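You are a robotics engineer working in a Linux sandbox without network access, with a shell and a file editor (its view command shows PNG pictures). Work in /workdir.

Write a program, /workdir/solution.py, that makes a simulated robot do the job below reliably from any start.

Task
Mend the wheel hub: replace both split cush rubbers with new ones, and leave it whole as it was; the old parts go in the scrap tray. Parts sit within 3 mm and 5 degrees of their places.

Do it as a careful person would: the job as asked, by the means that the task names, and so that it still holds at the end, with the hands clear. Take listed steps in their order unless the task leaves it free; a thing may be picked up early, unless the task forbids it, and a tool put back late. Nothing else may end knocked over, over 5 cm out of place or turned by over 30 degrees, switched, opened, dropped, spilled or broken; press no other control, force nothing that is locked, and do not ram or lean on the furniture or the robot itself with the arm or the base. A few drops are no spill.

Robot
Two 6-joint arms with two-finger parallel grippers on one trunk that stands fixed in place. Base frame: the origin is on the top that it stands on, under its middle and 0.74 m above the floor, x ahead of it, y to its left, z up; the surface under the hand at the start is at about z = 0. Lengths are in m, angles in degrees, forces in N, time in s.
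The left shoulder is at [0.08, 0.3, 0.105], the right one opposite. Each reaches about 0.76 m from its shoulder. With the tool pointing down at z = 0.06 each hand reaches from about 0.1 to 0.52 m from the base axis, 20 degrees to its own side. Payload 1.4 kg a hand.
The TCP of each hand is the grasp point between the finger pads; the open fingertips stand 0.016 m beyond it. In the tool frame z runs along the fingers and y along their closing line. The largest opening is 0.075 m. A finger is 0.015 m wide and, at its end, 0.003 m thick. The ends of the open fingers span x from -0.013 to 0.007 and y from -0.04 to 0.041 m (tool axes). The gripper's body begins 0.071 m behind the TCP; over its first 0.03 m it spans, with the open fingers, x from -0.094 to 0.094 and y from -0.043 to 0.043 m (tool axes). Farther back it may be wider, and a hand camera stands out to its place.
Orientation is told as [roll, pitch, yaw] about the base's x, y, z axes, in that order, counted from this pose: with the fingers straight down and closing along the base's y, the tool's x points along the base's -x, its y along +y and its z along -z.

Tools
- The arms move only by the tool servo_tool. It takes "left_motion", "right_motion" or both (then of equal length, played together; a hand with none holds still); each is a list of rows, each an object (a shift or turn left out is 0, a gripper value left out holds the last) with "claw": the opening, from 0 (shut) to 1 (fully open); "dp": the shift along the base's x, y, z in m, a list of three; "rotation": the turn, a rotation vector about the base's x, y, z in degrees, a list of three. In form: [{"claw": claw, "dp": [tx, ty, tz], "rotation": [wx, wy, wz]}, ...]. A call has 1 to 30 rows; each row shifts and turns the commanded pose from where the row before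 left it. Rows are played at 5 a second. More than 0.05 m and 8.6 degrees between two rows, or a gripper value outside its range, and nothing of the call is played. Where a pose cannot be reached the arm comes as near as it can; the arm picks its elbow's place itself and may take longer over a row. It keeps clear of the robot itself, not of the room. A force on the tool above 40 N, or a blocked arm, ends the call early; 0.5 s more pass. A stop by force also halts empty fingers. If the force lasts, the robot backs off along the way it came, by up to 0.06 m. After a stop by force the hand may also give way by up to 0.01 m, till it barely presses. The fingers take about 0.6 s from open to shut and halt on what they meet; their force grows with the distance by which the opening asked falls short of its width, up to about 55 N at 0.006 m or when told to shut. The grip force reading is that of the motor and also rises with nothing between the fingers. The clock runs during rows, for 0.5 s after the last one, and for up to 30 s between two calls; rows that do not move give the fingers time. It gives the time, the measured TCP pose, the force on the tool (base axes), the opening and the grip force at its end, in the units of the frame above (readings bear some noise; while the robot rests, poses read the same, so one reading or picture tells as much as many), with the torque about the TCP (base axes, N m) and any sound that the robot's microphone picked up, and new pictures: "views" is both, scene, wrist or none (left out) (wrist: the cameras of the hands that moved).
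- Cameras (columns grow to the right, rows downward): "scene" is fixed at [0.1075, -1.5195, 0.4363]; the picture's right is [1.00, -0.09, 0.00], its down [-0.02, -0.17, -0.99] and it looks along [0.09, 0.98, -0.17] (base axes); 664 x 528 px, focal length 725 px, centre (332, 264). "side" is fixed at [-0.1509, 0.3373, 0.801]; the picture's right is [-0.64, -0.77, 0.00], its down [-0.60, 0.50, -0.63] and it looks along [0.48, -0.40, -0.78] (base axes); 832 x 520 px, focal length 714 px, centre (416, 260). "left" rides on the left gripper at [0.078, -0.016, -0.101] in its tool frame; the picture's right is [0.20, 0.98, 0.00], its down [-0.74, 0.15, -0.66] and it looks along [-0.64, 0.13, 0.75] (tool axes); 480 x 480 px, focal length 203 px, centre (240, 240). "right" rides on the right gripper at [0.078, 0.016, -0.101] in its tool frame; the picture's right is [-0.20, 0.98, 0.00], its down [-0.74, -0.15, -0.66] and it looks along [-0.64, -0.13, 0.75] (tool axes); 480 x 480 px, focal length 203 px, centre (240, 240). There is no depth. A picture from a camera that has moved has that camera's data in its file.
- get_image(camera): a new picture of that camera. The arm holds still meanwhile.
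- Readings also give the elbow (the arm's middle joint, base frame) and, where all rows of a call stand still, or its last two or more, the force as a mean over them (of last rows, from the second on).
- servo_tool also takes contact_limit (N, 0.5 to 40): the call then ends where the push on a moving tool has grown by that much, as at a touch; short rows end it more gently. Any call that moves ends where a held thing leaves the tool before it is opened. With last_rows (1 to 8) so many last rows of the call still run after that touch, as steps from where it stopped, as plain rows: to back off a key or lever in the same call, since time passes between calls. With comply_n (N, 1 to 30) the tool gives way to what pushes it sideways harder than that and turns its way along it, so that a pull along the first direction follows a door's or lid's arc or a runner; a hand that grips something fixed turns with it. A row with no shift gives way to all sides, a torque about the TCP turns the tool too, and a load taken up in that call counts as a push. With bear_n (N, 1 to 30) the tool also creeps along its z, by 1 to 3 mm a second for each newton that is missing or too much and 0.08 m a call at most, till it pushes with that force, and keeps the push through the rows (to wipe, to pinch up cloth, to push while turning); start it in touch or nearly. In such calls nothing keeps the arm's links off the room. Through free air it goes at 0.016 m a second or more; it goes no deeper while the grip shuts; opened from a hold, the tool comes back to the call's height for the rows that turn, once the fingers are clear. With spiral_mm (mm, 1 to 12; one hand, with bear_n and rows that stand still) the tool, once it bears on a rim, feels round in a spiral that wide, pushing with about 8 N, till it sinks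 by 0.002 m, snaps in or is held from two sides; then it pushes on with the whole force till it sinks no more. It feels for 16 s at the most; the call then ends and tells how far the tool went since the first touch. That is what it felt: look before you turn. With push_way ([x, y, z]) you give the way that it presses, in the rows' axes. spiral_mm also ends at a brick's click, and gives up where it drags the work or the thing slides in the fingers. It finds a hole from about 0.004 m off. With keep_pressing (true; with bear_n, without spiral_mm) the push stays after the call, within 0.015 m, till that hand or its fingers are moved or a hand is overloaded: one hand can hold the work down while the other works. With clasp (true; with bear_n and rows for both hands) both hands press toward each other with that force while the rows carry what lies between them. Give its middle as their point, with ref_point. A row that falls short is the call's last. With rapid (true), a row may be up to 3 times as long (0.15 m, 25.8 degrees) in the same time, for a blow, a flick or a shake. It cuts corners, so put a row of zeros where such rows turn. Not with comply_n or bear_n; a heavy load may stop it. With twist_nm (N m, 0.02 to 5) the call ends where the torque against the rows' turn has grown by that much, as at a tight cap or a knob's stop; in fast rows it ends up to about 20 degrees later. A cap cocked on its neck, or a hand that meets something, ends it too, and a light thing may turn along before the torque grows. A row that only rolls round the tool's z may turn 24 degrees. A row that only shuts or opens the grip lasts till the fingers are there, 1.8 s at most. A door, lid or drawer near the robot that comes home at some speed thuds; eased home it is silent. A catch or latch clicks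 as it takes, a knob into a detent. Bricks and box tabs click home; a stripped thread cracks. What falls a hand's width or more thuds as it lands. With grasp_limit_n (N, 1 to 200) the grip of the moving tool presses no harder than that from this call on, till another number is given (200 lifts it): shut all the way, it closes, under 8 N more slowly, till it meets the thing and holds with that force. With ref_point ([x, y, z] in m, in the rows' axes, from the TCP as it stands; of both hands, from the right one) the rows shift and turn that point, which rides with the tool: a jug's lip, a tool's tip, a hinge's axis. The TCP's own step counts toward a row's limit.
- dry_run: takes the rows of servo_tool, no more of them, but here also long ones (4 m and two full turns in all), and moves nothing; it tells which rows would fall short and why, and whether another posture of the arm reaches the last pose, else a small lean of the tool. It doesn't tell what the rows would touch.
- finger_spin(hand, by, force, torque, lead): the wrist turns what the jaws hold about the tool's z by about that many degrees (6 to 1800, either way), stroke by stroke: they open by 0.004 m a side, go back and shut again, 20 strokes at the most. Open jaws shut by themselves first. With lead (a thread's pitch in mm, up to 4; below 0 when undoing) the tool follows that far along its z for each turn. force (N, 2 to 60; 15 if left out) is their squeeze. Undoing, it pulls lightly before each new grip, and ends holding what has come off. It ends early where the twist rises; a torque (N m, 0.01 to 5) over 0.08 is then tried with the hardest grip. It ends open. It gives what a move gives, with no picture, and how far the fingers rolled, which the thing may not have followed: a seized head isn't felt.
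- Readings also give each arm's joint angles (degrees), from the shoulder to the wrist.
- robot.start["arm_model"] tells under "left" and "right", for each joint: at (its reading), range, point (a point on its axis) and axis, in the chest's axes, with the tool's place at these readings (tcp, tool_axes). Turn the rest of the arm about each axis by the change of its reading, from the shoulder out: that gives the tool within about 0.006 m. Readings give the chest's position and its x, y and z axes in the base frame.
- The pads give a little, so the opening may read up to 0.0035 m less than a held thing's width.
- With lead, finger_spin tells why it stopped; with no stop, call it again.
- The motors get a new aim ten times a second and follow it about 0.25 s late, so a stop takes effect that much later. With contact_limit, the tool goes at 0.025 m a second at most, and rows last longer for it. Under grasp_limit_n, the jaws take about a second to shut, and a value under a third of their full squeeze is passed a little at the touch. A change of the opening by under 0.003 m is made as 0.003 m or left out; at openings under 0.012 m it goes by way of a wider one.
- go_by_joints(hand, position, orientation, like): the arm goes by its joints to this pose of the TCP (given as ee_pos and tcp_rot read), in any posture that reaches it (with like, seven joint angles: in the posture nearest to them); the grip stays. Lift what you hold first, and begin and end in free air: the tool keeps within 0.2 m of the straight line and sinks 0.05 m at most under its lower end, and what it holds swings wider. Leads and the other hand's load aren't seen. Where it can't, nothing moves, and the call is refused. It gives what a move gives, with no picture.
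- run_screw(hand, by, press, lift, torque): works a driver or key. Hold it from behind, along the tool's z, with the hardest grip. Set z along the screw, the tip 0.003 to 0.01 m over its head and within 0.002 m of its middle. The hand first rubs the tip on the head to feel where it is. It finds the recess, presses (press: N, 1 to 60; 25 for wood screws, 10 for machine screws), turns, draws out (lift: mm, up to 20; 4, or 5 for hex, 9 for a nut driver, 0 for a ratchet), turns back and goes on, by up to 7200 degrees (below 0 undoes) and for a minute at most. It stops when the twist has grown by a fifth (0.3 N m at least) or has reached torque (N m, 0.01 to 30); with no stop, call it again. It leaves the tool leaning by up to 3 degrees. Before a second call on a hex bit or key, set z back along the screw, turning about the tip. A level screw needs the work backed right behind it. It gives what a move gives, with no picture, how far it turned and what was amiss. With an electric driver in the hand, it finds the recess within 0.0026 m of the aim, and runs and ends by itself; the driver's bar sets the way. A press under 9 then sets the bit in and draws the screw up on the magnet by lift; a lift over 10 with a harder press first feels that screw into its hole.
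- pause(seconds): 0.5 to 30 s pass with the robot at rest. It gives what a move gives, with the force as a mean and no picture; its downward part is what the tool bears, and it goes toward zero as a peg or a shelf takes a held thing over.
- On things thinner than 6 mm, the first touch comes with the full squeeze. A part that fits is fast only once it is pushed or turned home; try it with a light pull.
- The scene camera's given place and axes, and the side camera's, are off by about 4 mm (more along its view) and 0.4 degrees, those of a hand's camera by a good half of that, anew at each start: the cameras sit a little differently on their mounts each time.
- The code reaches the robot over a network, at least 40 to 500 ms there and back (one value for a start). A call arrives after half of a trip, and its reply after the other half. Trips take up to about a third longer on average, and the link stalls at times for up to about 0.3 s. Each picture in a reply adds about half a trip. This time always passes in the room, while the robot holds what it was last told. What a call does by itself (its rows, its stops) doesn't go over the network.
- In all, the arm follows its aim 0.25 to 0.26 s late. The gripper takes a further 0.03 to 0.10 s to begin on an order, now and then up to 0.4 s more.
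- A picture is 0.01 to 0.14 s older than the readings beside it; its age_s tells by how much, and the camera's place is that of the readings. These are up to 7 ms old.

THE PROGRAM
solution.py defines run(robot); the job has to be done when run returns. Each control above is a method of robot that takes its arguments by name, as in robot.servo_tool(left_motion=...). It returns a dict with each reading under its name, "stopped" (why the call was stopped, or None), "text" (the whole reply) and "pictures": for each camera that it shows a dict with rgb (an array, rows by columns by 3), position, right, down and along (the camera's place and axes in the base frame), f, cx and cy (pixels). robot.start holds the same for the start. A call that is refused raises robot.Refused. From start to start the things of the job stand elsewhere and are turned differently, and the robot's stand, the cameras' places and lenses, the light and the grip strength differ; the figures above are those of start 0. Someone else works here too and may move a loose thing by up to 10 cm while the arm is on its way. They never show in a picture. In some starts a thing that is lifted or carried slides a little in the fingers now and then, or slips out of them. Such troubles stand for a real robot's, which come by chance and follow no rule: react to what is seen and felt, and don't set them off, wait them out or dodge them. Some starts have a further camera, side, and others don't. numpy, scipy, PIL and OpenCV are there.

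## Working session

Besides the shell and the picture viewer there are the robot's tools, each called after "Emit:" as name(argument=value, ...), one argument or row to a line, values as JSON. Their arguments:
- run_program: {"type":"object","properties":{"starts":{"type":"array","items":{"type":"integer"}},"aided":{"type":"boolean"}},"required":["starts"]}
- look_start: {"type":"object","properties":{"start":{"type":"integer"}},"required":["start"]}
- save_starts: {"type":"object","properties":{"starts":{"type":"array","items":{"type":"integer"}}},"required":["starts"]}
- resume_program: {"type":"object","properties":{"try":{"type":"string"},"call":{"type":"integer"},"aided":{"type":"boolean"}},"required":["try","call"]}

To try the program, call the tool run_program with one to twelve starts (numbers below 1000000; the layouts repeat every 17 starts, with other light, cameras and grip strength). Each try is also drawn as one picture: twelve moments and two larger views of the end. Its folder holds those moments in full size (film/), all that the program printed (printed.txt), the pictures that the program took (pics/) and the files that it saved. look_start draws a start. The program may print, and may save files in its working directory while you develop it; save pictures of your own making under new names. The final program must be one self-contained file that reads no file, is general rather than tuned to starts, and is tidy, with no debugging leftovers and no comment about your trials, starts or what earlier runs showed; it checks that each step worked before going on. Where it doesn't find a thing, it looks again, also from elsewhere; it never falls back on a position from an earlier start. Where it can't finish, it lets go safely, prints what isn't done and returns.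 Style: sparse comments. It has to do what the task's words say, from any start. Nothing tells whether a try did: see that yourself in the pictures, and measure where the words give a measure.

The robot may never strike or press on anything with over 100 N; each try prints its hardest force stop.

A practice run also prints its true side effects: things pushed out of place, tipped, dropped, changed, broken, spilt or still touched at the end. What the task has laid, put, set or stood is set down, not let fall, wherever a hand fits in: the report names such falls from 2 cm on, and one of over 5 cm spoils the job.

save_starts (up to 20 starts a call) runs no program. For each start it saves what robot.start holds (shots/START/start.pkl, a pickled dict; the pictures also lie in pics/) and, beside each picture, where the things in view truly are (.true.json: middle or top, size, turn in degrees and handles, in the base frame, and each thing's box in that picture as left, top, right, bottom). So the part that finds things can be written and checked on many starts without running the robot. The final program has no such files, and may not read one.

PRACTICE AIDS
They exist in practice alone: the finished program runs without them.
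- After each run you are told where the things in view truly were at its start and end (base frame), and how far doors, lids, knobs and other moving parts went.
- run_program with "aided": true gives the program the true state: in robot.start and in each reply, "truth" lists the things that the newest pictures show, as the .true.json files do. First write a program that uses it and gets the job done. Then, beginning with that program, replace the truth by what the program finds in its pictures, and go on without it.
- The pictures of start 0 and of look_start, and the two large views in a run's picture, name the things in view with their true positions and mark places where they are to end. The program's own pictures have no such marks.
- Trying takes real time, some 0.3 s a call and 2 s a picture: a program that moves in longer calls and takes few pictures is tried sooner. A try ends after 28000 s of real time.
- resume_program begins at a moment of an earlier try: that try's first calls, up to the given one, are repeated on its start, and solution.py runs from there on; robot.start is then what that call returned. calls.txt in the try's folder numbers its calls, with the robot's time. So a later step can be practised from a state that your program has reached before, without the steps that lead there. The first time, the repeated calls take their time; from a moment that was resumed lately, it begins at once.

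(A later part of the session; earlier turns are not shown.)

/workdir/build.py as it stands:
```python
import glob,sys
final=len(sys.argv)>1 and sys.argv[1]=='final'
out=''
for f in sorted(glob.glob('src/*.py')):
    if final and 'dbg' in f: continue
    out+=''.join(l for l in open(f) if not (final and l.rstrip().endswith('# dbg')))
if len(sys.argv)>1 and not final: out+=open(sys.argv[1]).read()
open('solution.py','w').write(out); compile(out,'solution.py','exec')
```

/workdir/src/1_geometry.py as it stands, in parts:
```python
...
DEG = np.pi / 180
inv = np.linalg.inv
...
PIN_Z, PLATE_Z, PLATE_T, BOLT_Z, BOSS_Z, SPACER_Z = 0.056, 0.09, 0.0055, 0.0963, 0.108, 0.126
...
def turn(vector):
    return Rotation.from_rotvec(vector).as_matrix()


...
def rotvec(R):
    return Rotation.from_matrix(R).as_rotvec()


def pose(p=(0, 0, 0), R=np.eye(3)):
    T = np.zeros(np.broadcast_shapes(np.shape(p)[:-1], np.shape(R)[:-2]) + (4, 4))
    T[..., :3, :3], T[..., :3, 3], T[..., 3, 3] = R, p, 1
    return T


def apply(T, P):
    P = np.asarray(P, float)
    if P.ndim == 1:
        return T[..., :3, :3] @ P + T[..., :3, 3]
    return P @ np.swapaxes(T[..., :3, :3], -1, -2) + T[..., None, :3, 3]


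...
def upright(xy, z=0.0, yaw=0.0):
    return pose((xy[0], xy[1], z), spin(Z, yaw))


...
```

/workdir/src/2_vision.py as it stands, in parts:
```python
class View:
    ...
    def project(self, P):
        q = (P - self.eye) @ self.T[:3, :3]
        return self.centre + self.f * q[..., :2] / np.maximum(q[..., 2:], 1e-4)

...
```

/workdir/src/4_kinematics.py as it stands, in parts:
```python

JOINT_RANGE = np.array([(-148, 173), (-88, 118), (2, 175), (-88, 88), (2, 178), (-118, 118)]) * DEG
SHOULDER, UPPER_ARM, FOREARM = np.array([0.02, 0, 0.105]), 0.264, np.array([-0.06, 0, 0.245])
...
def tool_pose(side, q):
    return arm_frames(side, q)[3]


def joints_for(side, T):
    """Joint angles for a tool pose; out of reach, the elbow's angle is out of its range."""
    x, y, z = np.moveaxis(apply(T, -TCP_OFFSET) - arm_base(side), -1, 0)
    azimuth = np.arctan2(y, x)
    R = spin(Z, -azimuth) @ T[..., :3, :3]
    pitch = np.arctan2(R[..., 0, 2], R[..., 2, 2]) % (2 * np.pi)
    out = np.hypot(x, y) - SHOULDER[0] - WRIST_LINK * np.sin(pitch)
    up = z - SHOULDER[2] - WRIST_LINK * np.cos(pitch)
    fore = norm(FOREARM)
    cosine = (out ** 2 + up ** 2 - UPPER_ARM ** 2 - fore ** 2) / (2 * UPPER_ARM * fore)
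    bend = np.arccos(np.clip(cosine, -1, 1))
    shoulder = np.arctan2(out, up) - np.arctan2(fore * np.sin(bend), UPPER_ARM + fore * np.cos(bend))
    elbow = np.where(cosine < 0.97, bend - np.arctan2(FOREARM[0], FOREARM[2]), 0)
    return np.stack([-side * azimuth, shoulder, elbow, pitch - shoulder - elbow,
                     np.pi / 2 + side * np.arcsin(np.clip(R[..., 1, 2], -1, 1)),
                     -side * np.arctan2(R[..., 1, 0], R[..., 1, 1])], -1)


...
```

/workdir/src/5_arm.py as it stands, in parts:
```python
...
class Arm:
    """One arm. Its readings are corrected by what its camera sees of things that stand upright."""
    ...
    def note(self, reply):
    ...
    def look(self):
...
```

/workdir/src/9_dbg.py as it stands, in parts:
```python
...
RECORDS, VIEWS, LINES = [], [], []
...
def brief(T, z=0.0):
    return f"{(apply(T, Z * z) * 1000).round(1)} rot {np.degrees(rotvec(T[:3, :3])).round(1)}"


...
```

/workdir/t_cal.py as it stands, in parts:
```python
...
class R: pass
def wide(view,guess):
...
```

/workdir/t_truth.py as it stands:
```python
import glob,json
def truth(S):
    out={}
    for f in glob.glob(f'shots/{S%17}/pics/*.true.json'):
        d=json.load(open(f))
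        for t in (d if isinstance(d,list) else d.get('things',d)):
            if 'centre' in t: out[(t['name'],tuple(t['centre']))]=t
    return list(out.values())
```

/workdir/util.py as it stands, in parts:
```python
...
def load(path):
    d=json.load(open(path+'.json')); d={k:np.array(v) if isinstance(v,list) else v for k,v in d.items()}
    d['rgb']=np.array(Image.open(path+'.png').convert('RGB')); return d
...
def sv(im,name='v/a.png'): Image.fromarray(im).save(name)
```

```bash
cd /workdir; python3 - <<'EOF'
s=open('src/4_kinematics.py').read()
s=s.replace("elbow = np.where(cosine < 0.97, bend - np.arctan2(FOREARM[0], FOREARM[2]), 0)","elbow = bend - np.arctan2(FOREARM[0], FOREARM[2])")
s=s.replace("(-88, 118), (2, 175)","(-88, 118), (25, 175)")
open('src/4_kinematics.py','w').write(s)
EOF
python3 build.py; cat > t_cal3.py <<'EOF'
exec(open('t_cal.py').read().split('for S in')[0])
import util
S=14
d=pickle.load(open(f'runs/006_start{S}/survey.pkl','rb')); r=R(); r.start=d['start']
C=upright([t['centre'] for t in truth(S) if t['name']=='sprocket carrier'][0])
for n in ('left','right'):
    a=Arm(r,n); obs=[]
    reps=[rep for m,rep in d['replies'] if m==n]
    for rep in reps: a.note(rep); a.look(); VIEWS.clear()
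    print(np.round(np.array(a.mount_errors)*1000,1).T)
    for i,rep in enumerate(reps):
        a.note(rep); v=a.look(); VIEWS.clear()
        T,qq=wide(v,C); Tt=C@inv(T)@a.T; E=inv(a.T)@Tt
        print(n,i,(a.q/DEG).round(),'tool-frame err',brief(E),' world dp',((Tt-a.T)[:3,3]*1000).round(1),round(qq,2))
        if qq>.65: obs.append((a.q,inv(a.T)@T@pose(Z*PLATE_Z)))
    q,things=map(np.array,zip(*obs))
    for extra in (0,1):
        def res(o):
            P=tool_pose(a.side,q+o[:6])@pose(o[6:9]*.1,turn(o[9:]))@things
            return np.r_[np.column_stack([(P[:,:3,3]-apply(C,Z*PLATE_Z))/0.001,rotvec(P[:,:3,:3])/(0.3*DEG)]).ravel(),o[:6]/(5*DEG),o[6:]/(1e-5+extra*5*DEG)]
        s=least_squares(res,np.zeros(12),x_scale=DEG); print('    offsets',(s.x[:6]/DEG).round(2),(s.x[6:9]*100).round(1),(s.x[9:]/DEG).round(1),'\n',(s.fun[:-12].reshape(-1,6)*[1,1,1,.3,.3,.3]).round(1).T)
EOF
python3 t_cal3.py
```

```text
[[ 0.2 -0.   0.4  0.   0.2  0.2  0.1  0.3  0.1 -0.1  0.2]
 [-0.7 -0.4 -0.2 -0.2 -0.3 -0.6 -0.7 -0.1 -0.6 -0.7 -0.5]
 [-1.1 -1.5 -0.7 -1.2 -1.3 -1.3 -1.4 -1.6 -1.  -0.6 -1.7]]
left 0 [67. -7. 88. 68. 90.  0.] tool-frame err [16.  11.3  3.2] rot [0.7 4.7 1.1]  world dp [  5.5  15.7 -10.9] 0.94
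left 1 [67.  2. 94. 49. 90.  0.] tool-frame err [17.7 12.5  3.2] rot [0.3 4.7 1.2]  world dp [  6.6  16.6 -12.7] 0.95
left 2 [ 71.  10.  83.  63. 108.  35.] tool-frame err [ 8.9 18.8  7. ] rot [-2.1  3.8  2.4]  world dp [  6.3  18.1 -10.6] 0.94
left 3 [ 63.  10.  83.  63.  72. -35.] tool-frame err [18.6  0.4  0.5] rot [ 2.7  3.7 -0.2]  world dp [ 3.7 15.4 -9.8] 0.94
left 4 [67.  2. 94. 49. 90. -0.] tool-frame err [17.8 12.   3.1] rot [0.3 4.8 1.2]  world dp [  6.   16.6 -12.7] 0.94
left 5 [67. 31. 52. 82. 90. -0.] tool-frame err [15.1 12.   3.7] rot [0.4 4.6 1. ]  world dp [ 5.7 17.2 -7.6] 0.97
left 6 [ 54.  20.  69.  72.  86. -11.] tool-frame err [13.9  8.7  2.8] rot [1.1 4.5 0.7]  world dp [ 3.1 14.6 -7.2] 0.89
left 7 [79. 18. 69. 72. 94. 11.] tool-frame err [16.8 14.6  3.5] rot [-0.6  4.7  1.5]  world dp [ 7.8 19.1 -9.2] 0.9
left 8 [67.  2. 95. 48. 90.  0.] tool-frame err [18.  12.1  3.4] rot [0.4 4.7 1.3]  world dp [  6.   16.6 -13. ] 0.94
left 9 [ 67. -19. 115.  34.  90.   0.] tool-frame err [19.2 10.7  3. ] rot [0.6 4.8 1.4]  world dp [  5.8  13.4 -16.6] 0.94
left 10 [67.  1. 95. 49. 89. -0.] tool-frame err [17.7 11.8  2.7] rot [0.3 4.6 1.2]  world dp [  5.8  16.4 -12.4] 0.95
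    offsets [-1.9   1.12  0.01  3.58 -1.01 -2.81] [-0.  0.  0.] [ 0.  0. -0.] 
 [[-0.9 -0.7 -1.5  0.8 -0.3 -0.2 -1.9  0.5 -0.1  0.9 -0.3]
 [-0.6 -0.2  1.2 -1.3 -0.2  0.5  2.7 -2.7 -0.1  0.7 -0. ]
 [ 0.9 -0.1 -0.4 -0.1  0.1 -0.6 -1.1 -0.1  0.2  1.2 -0.4]
 [ 0.1  0.   0.7 -0.8 -0.  -0.1 -0.3 -0.   0.   0.1  0.1]
 [-0.4 -0.2  0.3  0.1 -0.2  0.3  0.3  0.3 -0.2 -0.6 -0.1]
 [ 0.3  0.1  0.1  0.3  0.1  0.  -0.   0.1  0.3  0.6  0.2]]
    offsets [-1.17  0.44  0.82  3.06  0.15 -1.42] [-1.2  2.7  0.9] [1.  0.4 0.7] 
 [[-0.1 -0.7 -0.8  0.2 -0.3 -0.  -1.8  0.9 -0.1  0.9 -0.3]
 [-0.4 -0.2  1.4 -1.2 -0.2  0.   2.6 -2.9 -0.   0.8  0. ]
 [ 0.2  0.   0.6 -0.8  0.1 -0.1 -1.1  0.   0.4  1.  -0.3]
 [ 0.1 -0.  -0.1  0.  -0.1  0.  -0.  -0.2 -0.   0.   0.1]
 [-0.2 -0.   0.  -0.   0.   0.3  0.3  0.3 -0.1 -0.3  0.1]
 [ 0.2  0.1 -0.   0.   0.1 -0.  -0.1  0.1  0.2  0.5  0.1]]
[[-4.5 -4.6 -4.6 -4.2 -4.7 -4.8 -4.9 -5.  -4.3 -4.4 -4.6]
 [ 2.9  3.   2.8  3.   2.8  3.   2.8  2.9  3.   3.   2.7]
 [ 5.4  5.4  5.4  5.4  5.4  5.1  5.7  5.6  5.4  5.7  5.8]]
right 0 [ 60. -27. 103.  74.  91.   1.] tool-frame err [ 13.8 -19.    8.9] rot [ 1.4  5.9 -2.8]  world dp [ 12.3 -16.2 -14.7] 0.8
right 1 [ 58. -17. 110.  52.  90.  -1.] tool-frame err [ 16.7 -18.8  10.2] rot [ 1.5  5.8 -2.8]  world dp [ 12.3 -16.2 -17.8] 0.81
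right 2 [ 54.  -9. 102.  63.  72. -36.] tool-frame err [20.4 -8.8  5.3] rot [-1.7  5.5 -0.9]  world dp [  9.9 -14.4 -14.8] 0.79
right 3 [ 64.  -9. 102.  64. 108.  36.] tool-frame err [  3.6 -22.9  13.2] rot [ 4.9  3.4 -4.4]  world dp [ 12.6 -19.4 -13.4] 0.82
right 4 [ 59. -17. 111.  51.  90.   0.] tool-frame err [ 16.7 -18.5  10.3] rot [ 1.5  5.8 -3. ]  world dp [ 11.9 -16.1 -18. ] 0.8
right 5 [59.  8. 83. 74. 90. -0.] tool-frame err [ 11.1 -19.4   7.2] rot [ 1.8  5.5 -2.5]  world dp [ 12.1 -17.5  -9.9] 0.86
right 6 [75. -1. 93. 69. 95. 15.] tool-frame err [ 11.9 -24.2   9.8] rot [ 3.5  5.4 -3.4]  world dp [ 16.8 -19.2 -13.2] 0.85
right 7 [ 43.  -0.  92.  69.  85. -15.] tool-frame err [ 10.9 -12.8   6.7] rot [ 0.2  5.7 -2.1]  world dp [  6.9 -13.4 -10. ] 0.79
right 8 [ 59. -18. 111.  52.  90.   0.] tool-frame err [ 16.7 -19.3  10.2] rot [ 1.6  5.8 -2.8]  world dp [ 12.4 -16.8 -17.9] 0.82
right 9 [ 59. -38. 125.  44.  91.  -0.] tool-frame err [ 21.2 -18.   11.8] rot [ 1.4  5.8 -3.1]  world dp [ 13.2 -13.4 -23.7] 0.8
right 10 [ 59. -18. 111.  51.  89.   0.] tool-frame err [ 17.  -19.4  10.3] rot [ 1.6  5.8 -2.8]  world dp [ 12.6 -16.5 -18.5] 0.81
    offsets [-2.42  2.77 -0.06  2.98  0.98 -4.77] [-0. -0.  0.] [-0. -0.  0.] 
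 [[-1.2 -0.7  1.3 -3.3  0.  -1.  -2.3 -0.4 -0.7 -0.3 -0.6]
 [ 2.4 -0.9  0.4 -0.3 -1.1 -0.8  4.3 -5.7 -0.5 -1.5 -0.4]
 [ 2.7  0.6 -1.  -0.9  0.7 -4.2 -1.5 -4.1  0.9  5.4  1.1]
 [-0.1 -0.1  0.7 -0.3 -0.2  0.   0.4  0.2 -0.2 -0.4 -0.1]
 [-0.5 -0.2 -0.1  0.6 -0.3  0.6  0.5  0.3 -0.3 -0.8 -0.3]
 [-0.3 -0.3 -0.2 -0.  -0.5  0.1 -0.1 -0.  -0.3 -0.7 -0.3]]
    offsets [-1.35  1.43  1.52  2.57  1.95 -2.51] [-5.6 -4.8  0.6] [-0.7  0.2 -1.3] 
 [[ 0.6 -0.6 -1.6 -1.2  0.2 -0.6 -0.7 -0.9 -0.5  0.  -0.5]
 [ 2.4 -0.8  2.1 -3.1 -1.1 -0.4  3.8 -4.5 -0.5 -1.4 -0.4]
 [ 1.4  0.7 -1.4  0.2  0.9 -3.7 -1.1 -4.2  0.9  5.   1.2]
 [ 0.  -0.1 -0.   0.3 -0.1 -0.1  0.6 -0.1 -0.1 -0.2 -0. ]
 [-0.4 -0.   0.1  0.3 -0.1  0.5  0.4  0.4 -0.1 -0.3 -0.1]
 [-0.3 -0.2  0.   0.2 -0.4  0.1 -0.1  0.1 -0.2 -0.5 -0.2]]
```

```bash
cd /workdir; python3 - <<'EOF'
s=open('t_cal3.py').read()
s=s.replace("        print(n,i,","        0 and print(n,i,").replace("    print(np.round(np.array(a.mount","    0 and print(np.round(np.array(a.mount")
s=s[:s.index("    for extra")]+'''
    for mode in ('base','baserot','lin'):
        def res(o):
            qq=q+o[:6]
            if mode=='lin': qq=qq+o[6:]*(q-q.mean(0))
            P=tool_pose(a.side,qq)@things
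            if mode=='base': P=pose(o[6:9]*.2)@P
            if mode=='baserot': P=pose(o[6:9]*.2,turn(o[9:]))@P
            return np.r_[np.column_stack([(P[:,:3,3]-apply(C,Z*PLATE_Z))/0.001,rotvec(P[:,:3,:3])/(0.3*DEG)]).ravel(),o/(5*DEG)]
        s=least_squares(res,np.zeros(12),x_scale=DEG); print(n,mode,'offsets',(s.x[:6]/DEG).round(2),(s.x[6:9]*200).round(1),(s.x[9:]/DEG).round(1),s.x[6:].round(3),'\\n',(s.fun[:-12].reshape(-1,6)*[1,1,1,.3,.3,.3]).round(1).T)
'''
open('t_cal4.py','w').write(s)
EOF
python3 t_cal4.py
```

```text
left base offsets [ 0.09  0.61  0.57  3.52 -0.33 -1.09] [12.3  2.8 -0. ] [0. 0. 0.] [ 0.062  0.014 -0.     0.     0.     0.   ] 
 [[ 1.3 -0.9 -0.2  0.5 -0.5 -0.3 -1.   0.7 -0.3  1.  -0.5]
 [ 0.3 -0.3 -0.1  0.2 -0.3  0.   0.7 -0.8 -0.2  0.6 -0.1]
 [ 0.3 -0.2  0.2 -0.3 -0.1  0.3 -0.9  0.6  0.1  0.3 -0.5]
 [ 0.  -0.1  0.2 -0.2 -0.1  0.1 -0.1 -0.1 -0.1 -0.1  0. ]
 [-0.2  0.1 -0.   0.3  0.1 -0.   0.2  0.   0.   0.   0.2]
 [ 0.1 -0.  -0.1  0.  -0.  -0.2 -0.2 -0.   0.1  0.3  0. ]]
left baserot offsets [-1.41  0.11  0.6   3.51 -1.01 -0.81] [ 8.3  7.  -4.3] [ 0.8 -0.5 -1.5] [ 0.042  0.035 -0.022  0.013 -0.009 -0.026] 
 [[ 0.7 -0.8  0.   0.6 -0.4 -0.2 -0.6  0.5 -0.2  0.8 -0.4]
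 [ 0.  -0.2 -0.2  0.4 -0.3  0.   0.1 -0.1 -0.2  0.5 -0. ]
 [ 0.3 -0.2 -0.1 -0.  -0.   0.4  0.1 -0.4  0.1  0.3 -0.5]
 [ 0.1 -0.   0.2 -0.2 -0.1  0.1 -0.1  0.  -0.  -0.1  0. ]
 [-0.3  0.  -0.   0.2  0.  -0.1 -0.   0.1 -0.  -0.1  0.2]
 [ 0.1 -0.1 -0.   0.1 -0.1  0.  -0.1  0.1  0.   0.  -0.1]]
left lin offsets [-1.9   1.18 -0.07  3.62 -1.01 -2.81] [-0.2 -0.7  0.6] [0.1 0.  0.1] [-0.001 -0.004  0.003  0.002  0.     0.001] 
 [[-1.  -0.7 -1.4  0.9 -0.3 -0.1 -1.8  0.6 -0.1  0.9 -0.2]
 [-0.5 -0.3  1.  -1.4 -0.4  0.3  2.6 -2.8 -0.2  0.7 -0.1]
 [ 0.5 -0.2 -0.2  0.1 -0.1  0.4 -0.6  0.4  0.1  0.3 -0.6]
 [ 0.2  0.1  0.7 -0.8  0.  -0.2 -0.3 -0.1  0.1  0.3  0.1]
 [-0.3 -0.2  0.3  0.1 -0.1  0.3  0.3  0.3 -0.2 -0.6 -0. ]
 [ 0.3  0.1  0.2  0.2  0.1  0.  -0.1  0.2  0.3  0.6  0.2]]
right base offsets [-0.05  0.21  0.51  5.03  1.7  -2.71] [17.   5.7 -6.1] [0. 0. 0.] [ 0.085  0.028 -0.031  0.     0.     0.   ] 
 [[ 1.1 -0.3  0.2 -0.3  0.5 -0.9  0.8 -1.7 -0.1  0.9 -0.2]
 [ 0.   0.1 -0.4  0.8 -0.1 -0.5  1.1 -1.7  0.4  0.   0.4]
 [-0.7 -0.  -0.4  0.3  0.   0.   1.3 -1.7  0.2  0.7  0.4]
 [ 0.   0.   0.1  0.2  0.  -0.2  0.5 -0.1  0.   0.1  0.1]
 [-0.3  0.1  0.2  0.2  0.1  0.3  0.3  0.3  0.   0.   0.1]
 [-0.1 -0.1  0.1  0.3 -0.3  0.3  0.1  0.2 -0.  -0.3 -0.1]]
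right baserot offsets [-2.38  0.76  0.49  5.04  0.66 -2.22] [11.3 -0.  -8.9] [-0.2 -1.3  2.4] [ 0.057 -0.    -0.045 -0.004 -0.023  0.041] 
 [[ 0.3 -0.2  0.2 -0.   0.6 -1.   0.3 -0.7 -0.   0.6 -0.2]
 [ 0.5  0.  -0.7  0.9 -0.2 -0.4 -0.2 -0.5  0.3  0.1  0.3]
 [-0.7  0.  -0.  -0.2 -0.  -0.  -0.2 -0.1  0.2  0.8  0.3]
 [-0.  -0.   0.   0.1 -0.  -0.3  0.1  0.1 -0.   0.   0. ]
 [-0.4  0.   0.2  0.1 -0.   0.2  0.1  0.1 -0.1 -0.1 -0. ]
 [-0.1  0.   0.   0.2 -0.2 -0.  -0.1 -0.   0.1  0.1  0. ]]
right lin offsets [-2.41  2.89 -0.18  2.95  0.99 -4.76] [-6.2 -2.5  6.6] [ 1.9  0.5 -0.5] [-0.031 -0.012  0.033  0.034  0.008 -0.009] 
 [[-2.3 -0.1 -0.  -1.9  0.7 -0.2  0.4 -2.  -0.2  0.   0. ]
 [ 0.6  0.1  1.5 -1.1 -0.1  0.4  3.8 -3.4  0.4 -1.   0.6]
 [ 1.2 -0.3 -0.4 -0.4 -0.3 -0.3  0.8 -1.7 -0.2  0.9  0.1]
 [-0.6 -0.1  0.7 -0.5 -0.2  0.4  0.5  0.4 -0.2 -0.8 -0.1]
 [-0.2 -0.3  0.1  0.4 -0.3  0.3  0.4  0.1 -0.3 -0.5 -0.3]
 [-0.3 -0.3 -0.2  0.1 -0.5  0.1 -0.5  0.4 -0.2 -0.7 -0.3]]
```

```bash
cd /workdir; cat > t_cal5.py <<'EOF'
exec(open('t_cal.py').read().split('for S in')[0])
for S,run in ((14,'006'),(1,'005'),(2,'005'),(8,'005'),(9,'005'),(14,'005'),(16,'005')):
  d=pickle.load(open(f'runs/{run}_start{S}/survey.pkl','rb')); r=R(); r.start=d['start']
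  C=upright([t['centre'] for t in truth(S) if t['name']=='sprocket carrier'][0])
  for n in ('left','right'):
    a=Arm(r,n); obs=[]; q0=a.q
    reps=[rep for m,rep in d['replies'] if m==n]
    for rep in reps: a.note(rep); a.look(); VIEWS.clear()
    for i,rep in enumerate(reps):
        a.note(rep); v=a.look(); VIEWS.clear()
        uv=v.project(apply(C,Z*PLATE_Z))
        if not (20<uv[0]<460 and 20<uv[1]<300): continue
        T,qq=wide(v,C)
        if qq>.75: obs.append((a.q,inv(a.T)@T@pose(Z*PLATE_Z)))
    if not obs: continue
    q,things=map(np.array,zip(*obs))
    def res(o):
        c=(tool_pose(a.side,q0)-tool_pose(a.side,q0+o[:6]))[:3,3]
        P=pose(c+o[6:])@tool_pose(a.side,q+o[:6])@things
        return np.r_[np.column_stack([(P[:,:3,3]-apply(C,Z*PLATE_Z))/0.001,rotvec(P[:,:3,:3])/(0.3*DEG)]).ravel(),o[:6]/(np.array([.7,.7,.7,4,4,4])*DEG),o[6:]/0.005]
    s=least_squares(res,np.zeros(9),x_scale=DEG); print(S,n,len(q),'offsets',(s.x[:6]/DEG).round(2),'extra',(s.x[6:9]*1000).round(1),'maxres',np.abs(s.fun[:-9].reshape(-1,6)*[1,1,1,.3,.3,.3]).max(0).round(1))
EOF
python3 t_cal5.py
```

```text
14 left 11 offsets [ 0.18  0.55  0.31  3.83 -0.3  -1.01] extra [-4.1  1.5 -2. ] maxres [1.3 0.7 0.8 0.2 0.3 0.3]
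14 right 11 offsets [ 0.04  0.2   0.23  5.32  1.73 -2.62] extra [-5.2 -1.1 -4.1] maxres [1.7 1.6 1.7 0.5 0.3 0.3]
1 left 3 offsets [-0.23 -0.1  -0.01  0.94 -0.03 -0.95] extra [-2.2 -1.5 -0.8] maxres [0.9 0.6 2.5 0.7 1.  0.2]
1 right 2 offsets [ 0.29  0.02 -0.1   3.09  0.95  0.62] extra [-4.2  0.4  1.5] maxres [0.6 0.1 0.1 0.  0.1 0.1]
2 left 2 offsets [ 0.73 -0.16  0.47 -0.4   2.29 -2.55] extra [-1.4  0.4  0.9] maxres [0.7 2.3 2.  0.1 0.2 0.1]
2 right 2 offsets [ 0.07 -0.19 -0.1   1.48 -0.11 -2.55] extra [-0.6  1.2 -0.3] maxres [0.5 0.3 0.4 0.2 0.2 0.1]
8 left 2 offsets [-0.76  0.18  0.03  8.05 -1.21  0.83] extra [-2.1 -0.2 -0. ] maxres [0.1 0.7 0.2 0.2 0.1 0.1]
9 left 2 offsets [ 0.18 -0.42 -0.66  0.77  1.59  5.63] extra [-2.6 -2.7 -1.7] maxres [2.  0.9 1.1 0.2 0.3 0.3]
9 right 2 offsets [ 0.17 -0.22 -0.77  0.38  0.26  7.48] extra [0.  4.8 0.1] maxres [2.4 1.3 1.7 0.3 0.4 0.3]
14 left 1 offsets [ 0.11  0.11  0.07  3.93 -0.59 -1.02] extra [-2.7 -0.6 -0.5] maxres [0.1 0.  0.  0.  0.  0. ]
14 right 1 offsets [ 0.21 -0.03  0.14  5.21  1.16 -2.27] extra [-0.7 -1.4 -1.6] maxres [0.  0.1 0.1 0.  0.  0. ]
16 left 1 offsets [-0.   -0.08  0.05  2.73  1.   -1.43] extra [-2.  -2.1 -4. ] maxres [0.1 0.1 0.2 0.  0.  0. ]
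16 right 2 offsets [ 0.59 -0.26 -0.17 -0.59  1.58 -0.16] extra [-2.1  1.  -0.1] maxres [0.8 0.6 0.1 0.1 0.1 0.2]
```

```bash
cd /workdir
cat > t_rub.py <<'EOF'
from solution import *
from util import sv
from t_truth import truth
class R: pass
ims=[]
for S in (16,2,1,9,14,8):
    d=pickle.load(open(f'runs/005_start{S}/survey.pkl','rb')); r=R(); r.start=d['start']
    for n,rep in d['replies']:
        a=Arm(r,n); a.note(rep); v=a.look(); VIEWS.clear()
        for t in truth(S):
            if t['name']=='cush rubber' and t['centre'][2]<.02:
                u=v.project(np.array(t['centre'])).round().astype(int)
                if 10<u[0]<470 and 10<u[1]<300 and v.open[u[1],u[0]]>0:
                    def crop(im): return cv2.resize(cv2.copyMakeBorder(im,40,40,40,40,0)[u[1]:u[1]+80,u[0]:u[0]+80],None,fx=2,fy=2,interpolation=cv2.INTER_CUBIC)
                    ims.append(np.vstack([crop((255*(v.picture['rgb']/255)**.7).astype(np.uint8)),crop((np.dstack([v.classes['black'],v.classes['bench'],v.classes['grey']])*255).astype(np.uint8))]))
print(len(ims)); ims=ims[:30]; ims+=[ims[0]*0]*(-len(ims)%10)
sv(np.vstack([np.hstack(ims[i:i+10]) for i in range(0,len(ims),10)]))
EOF
python3 t_rub.py
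```

```text
37
```

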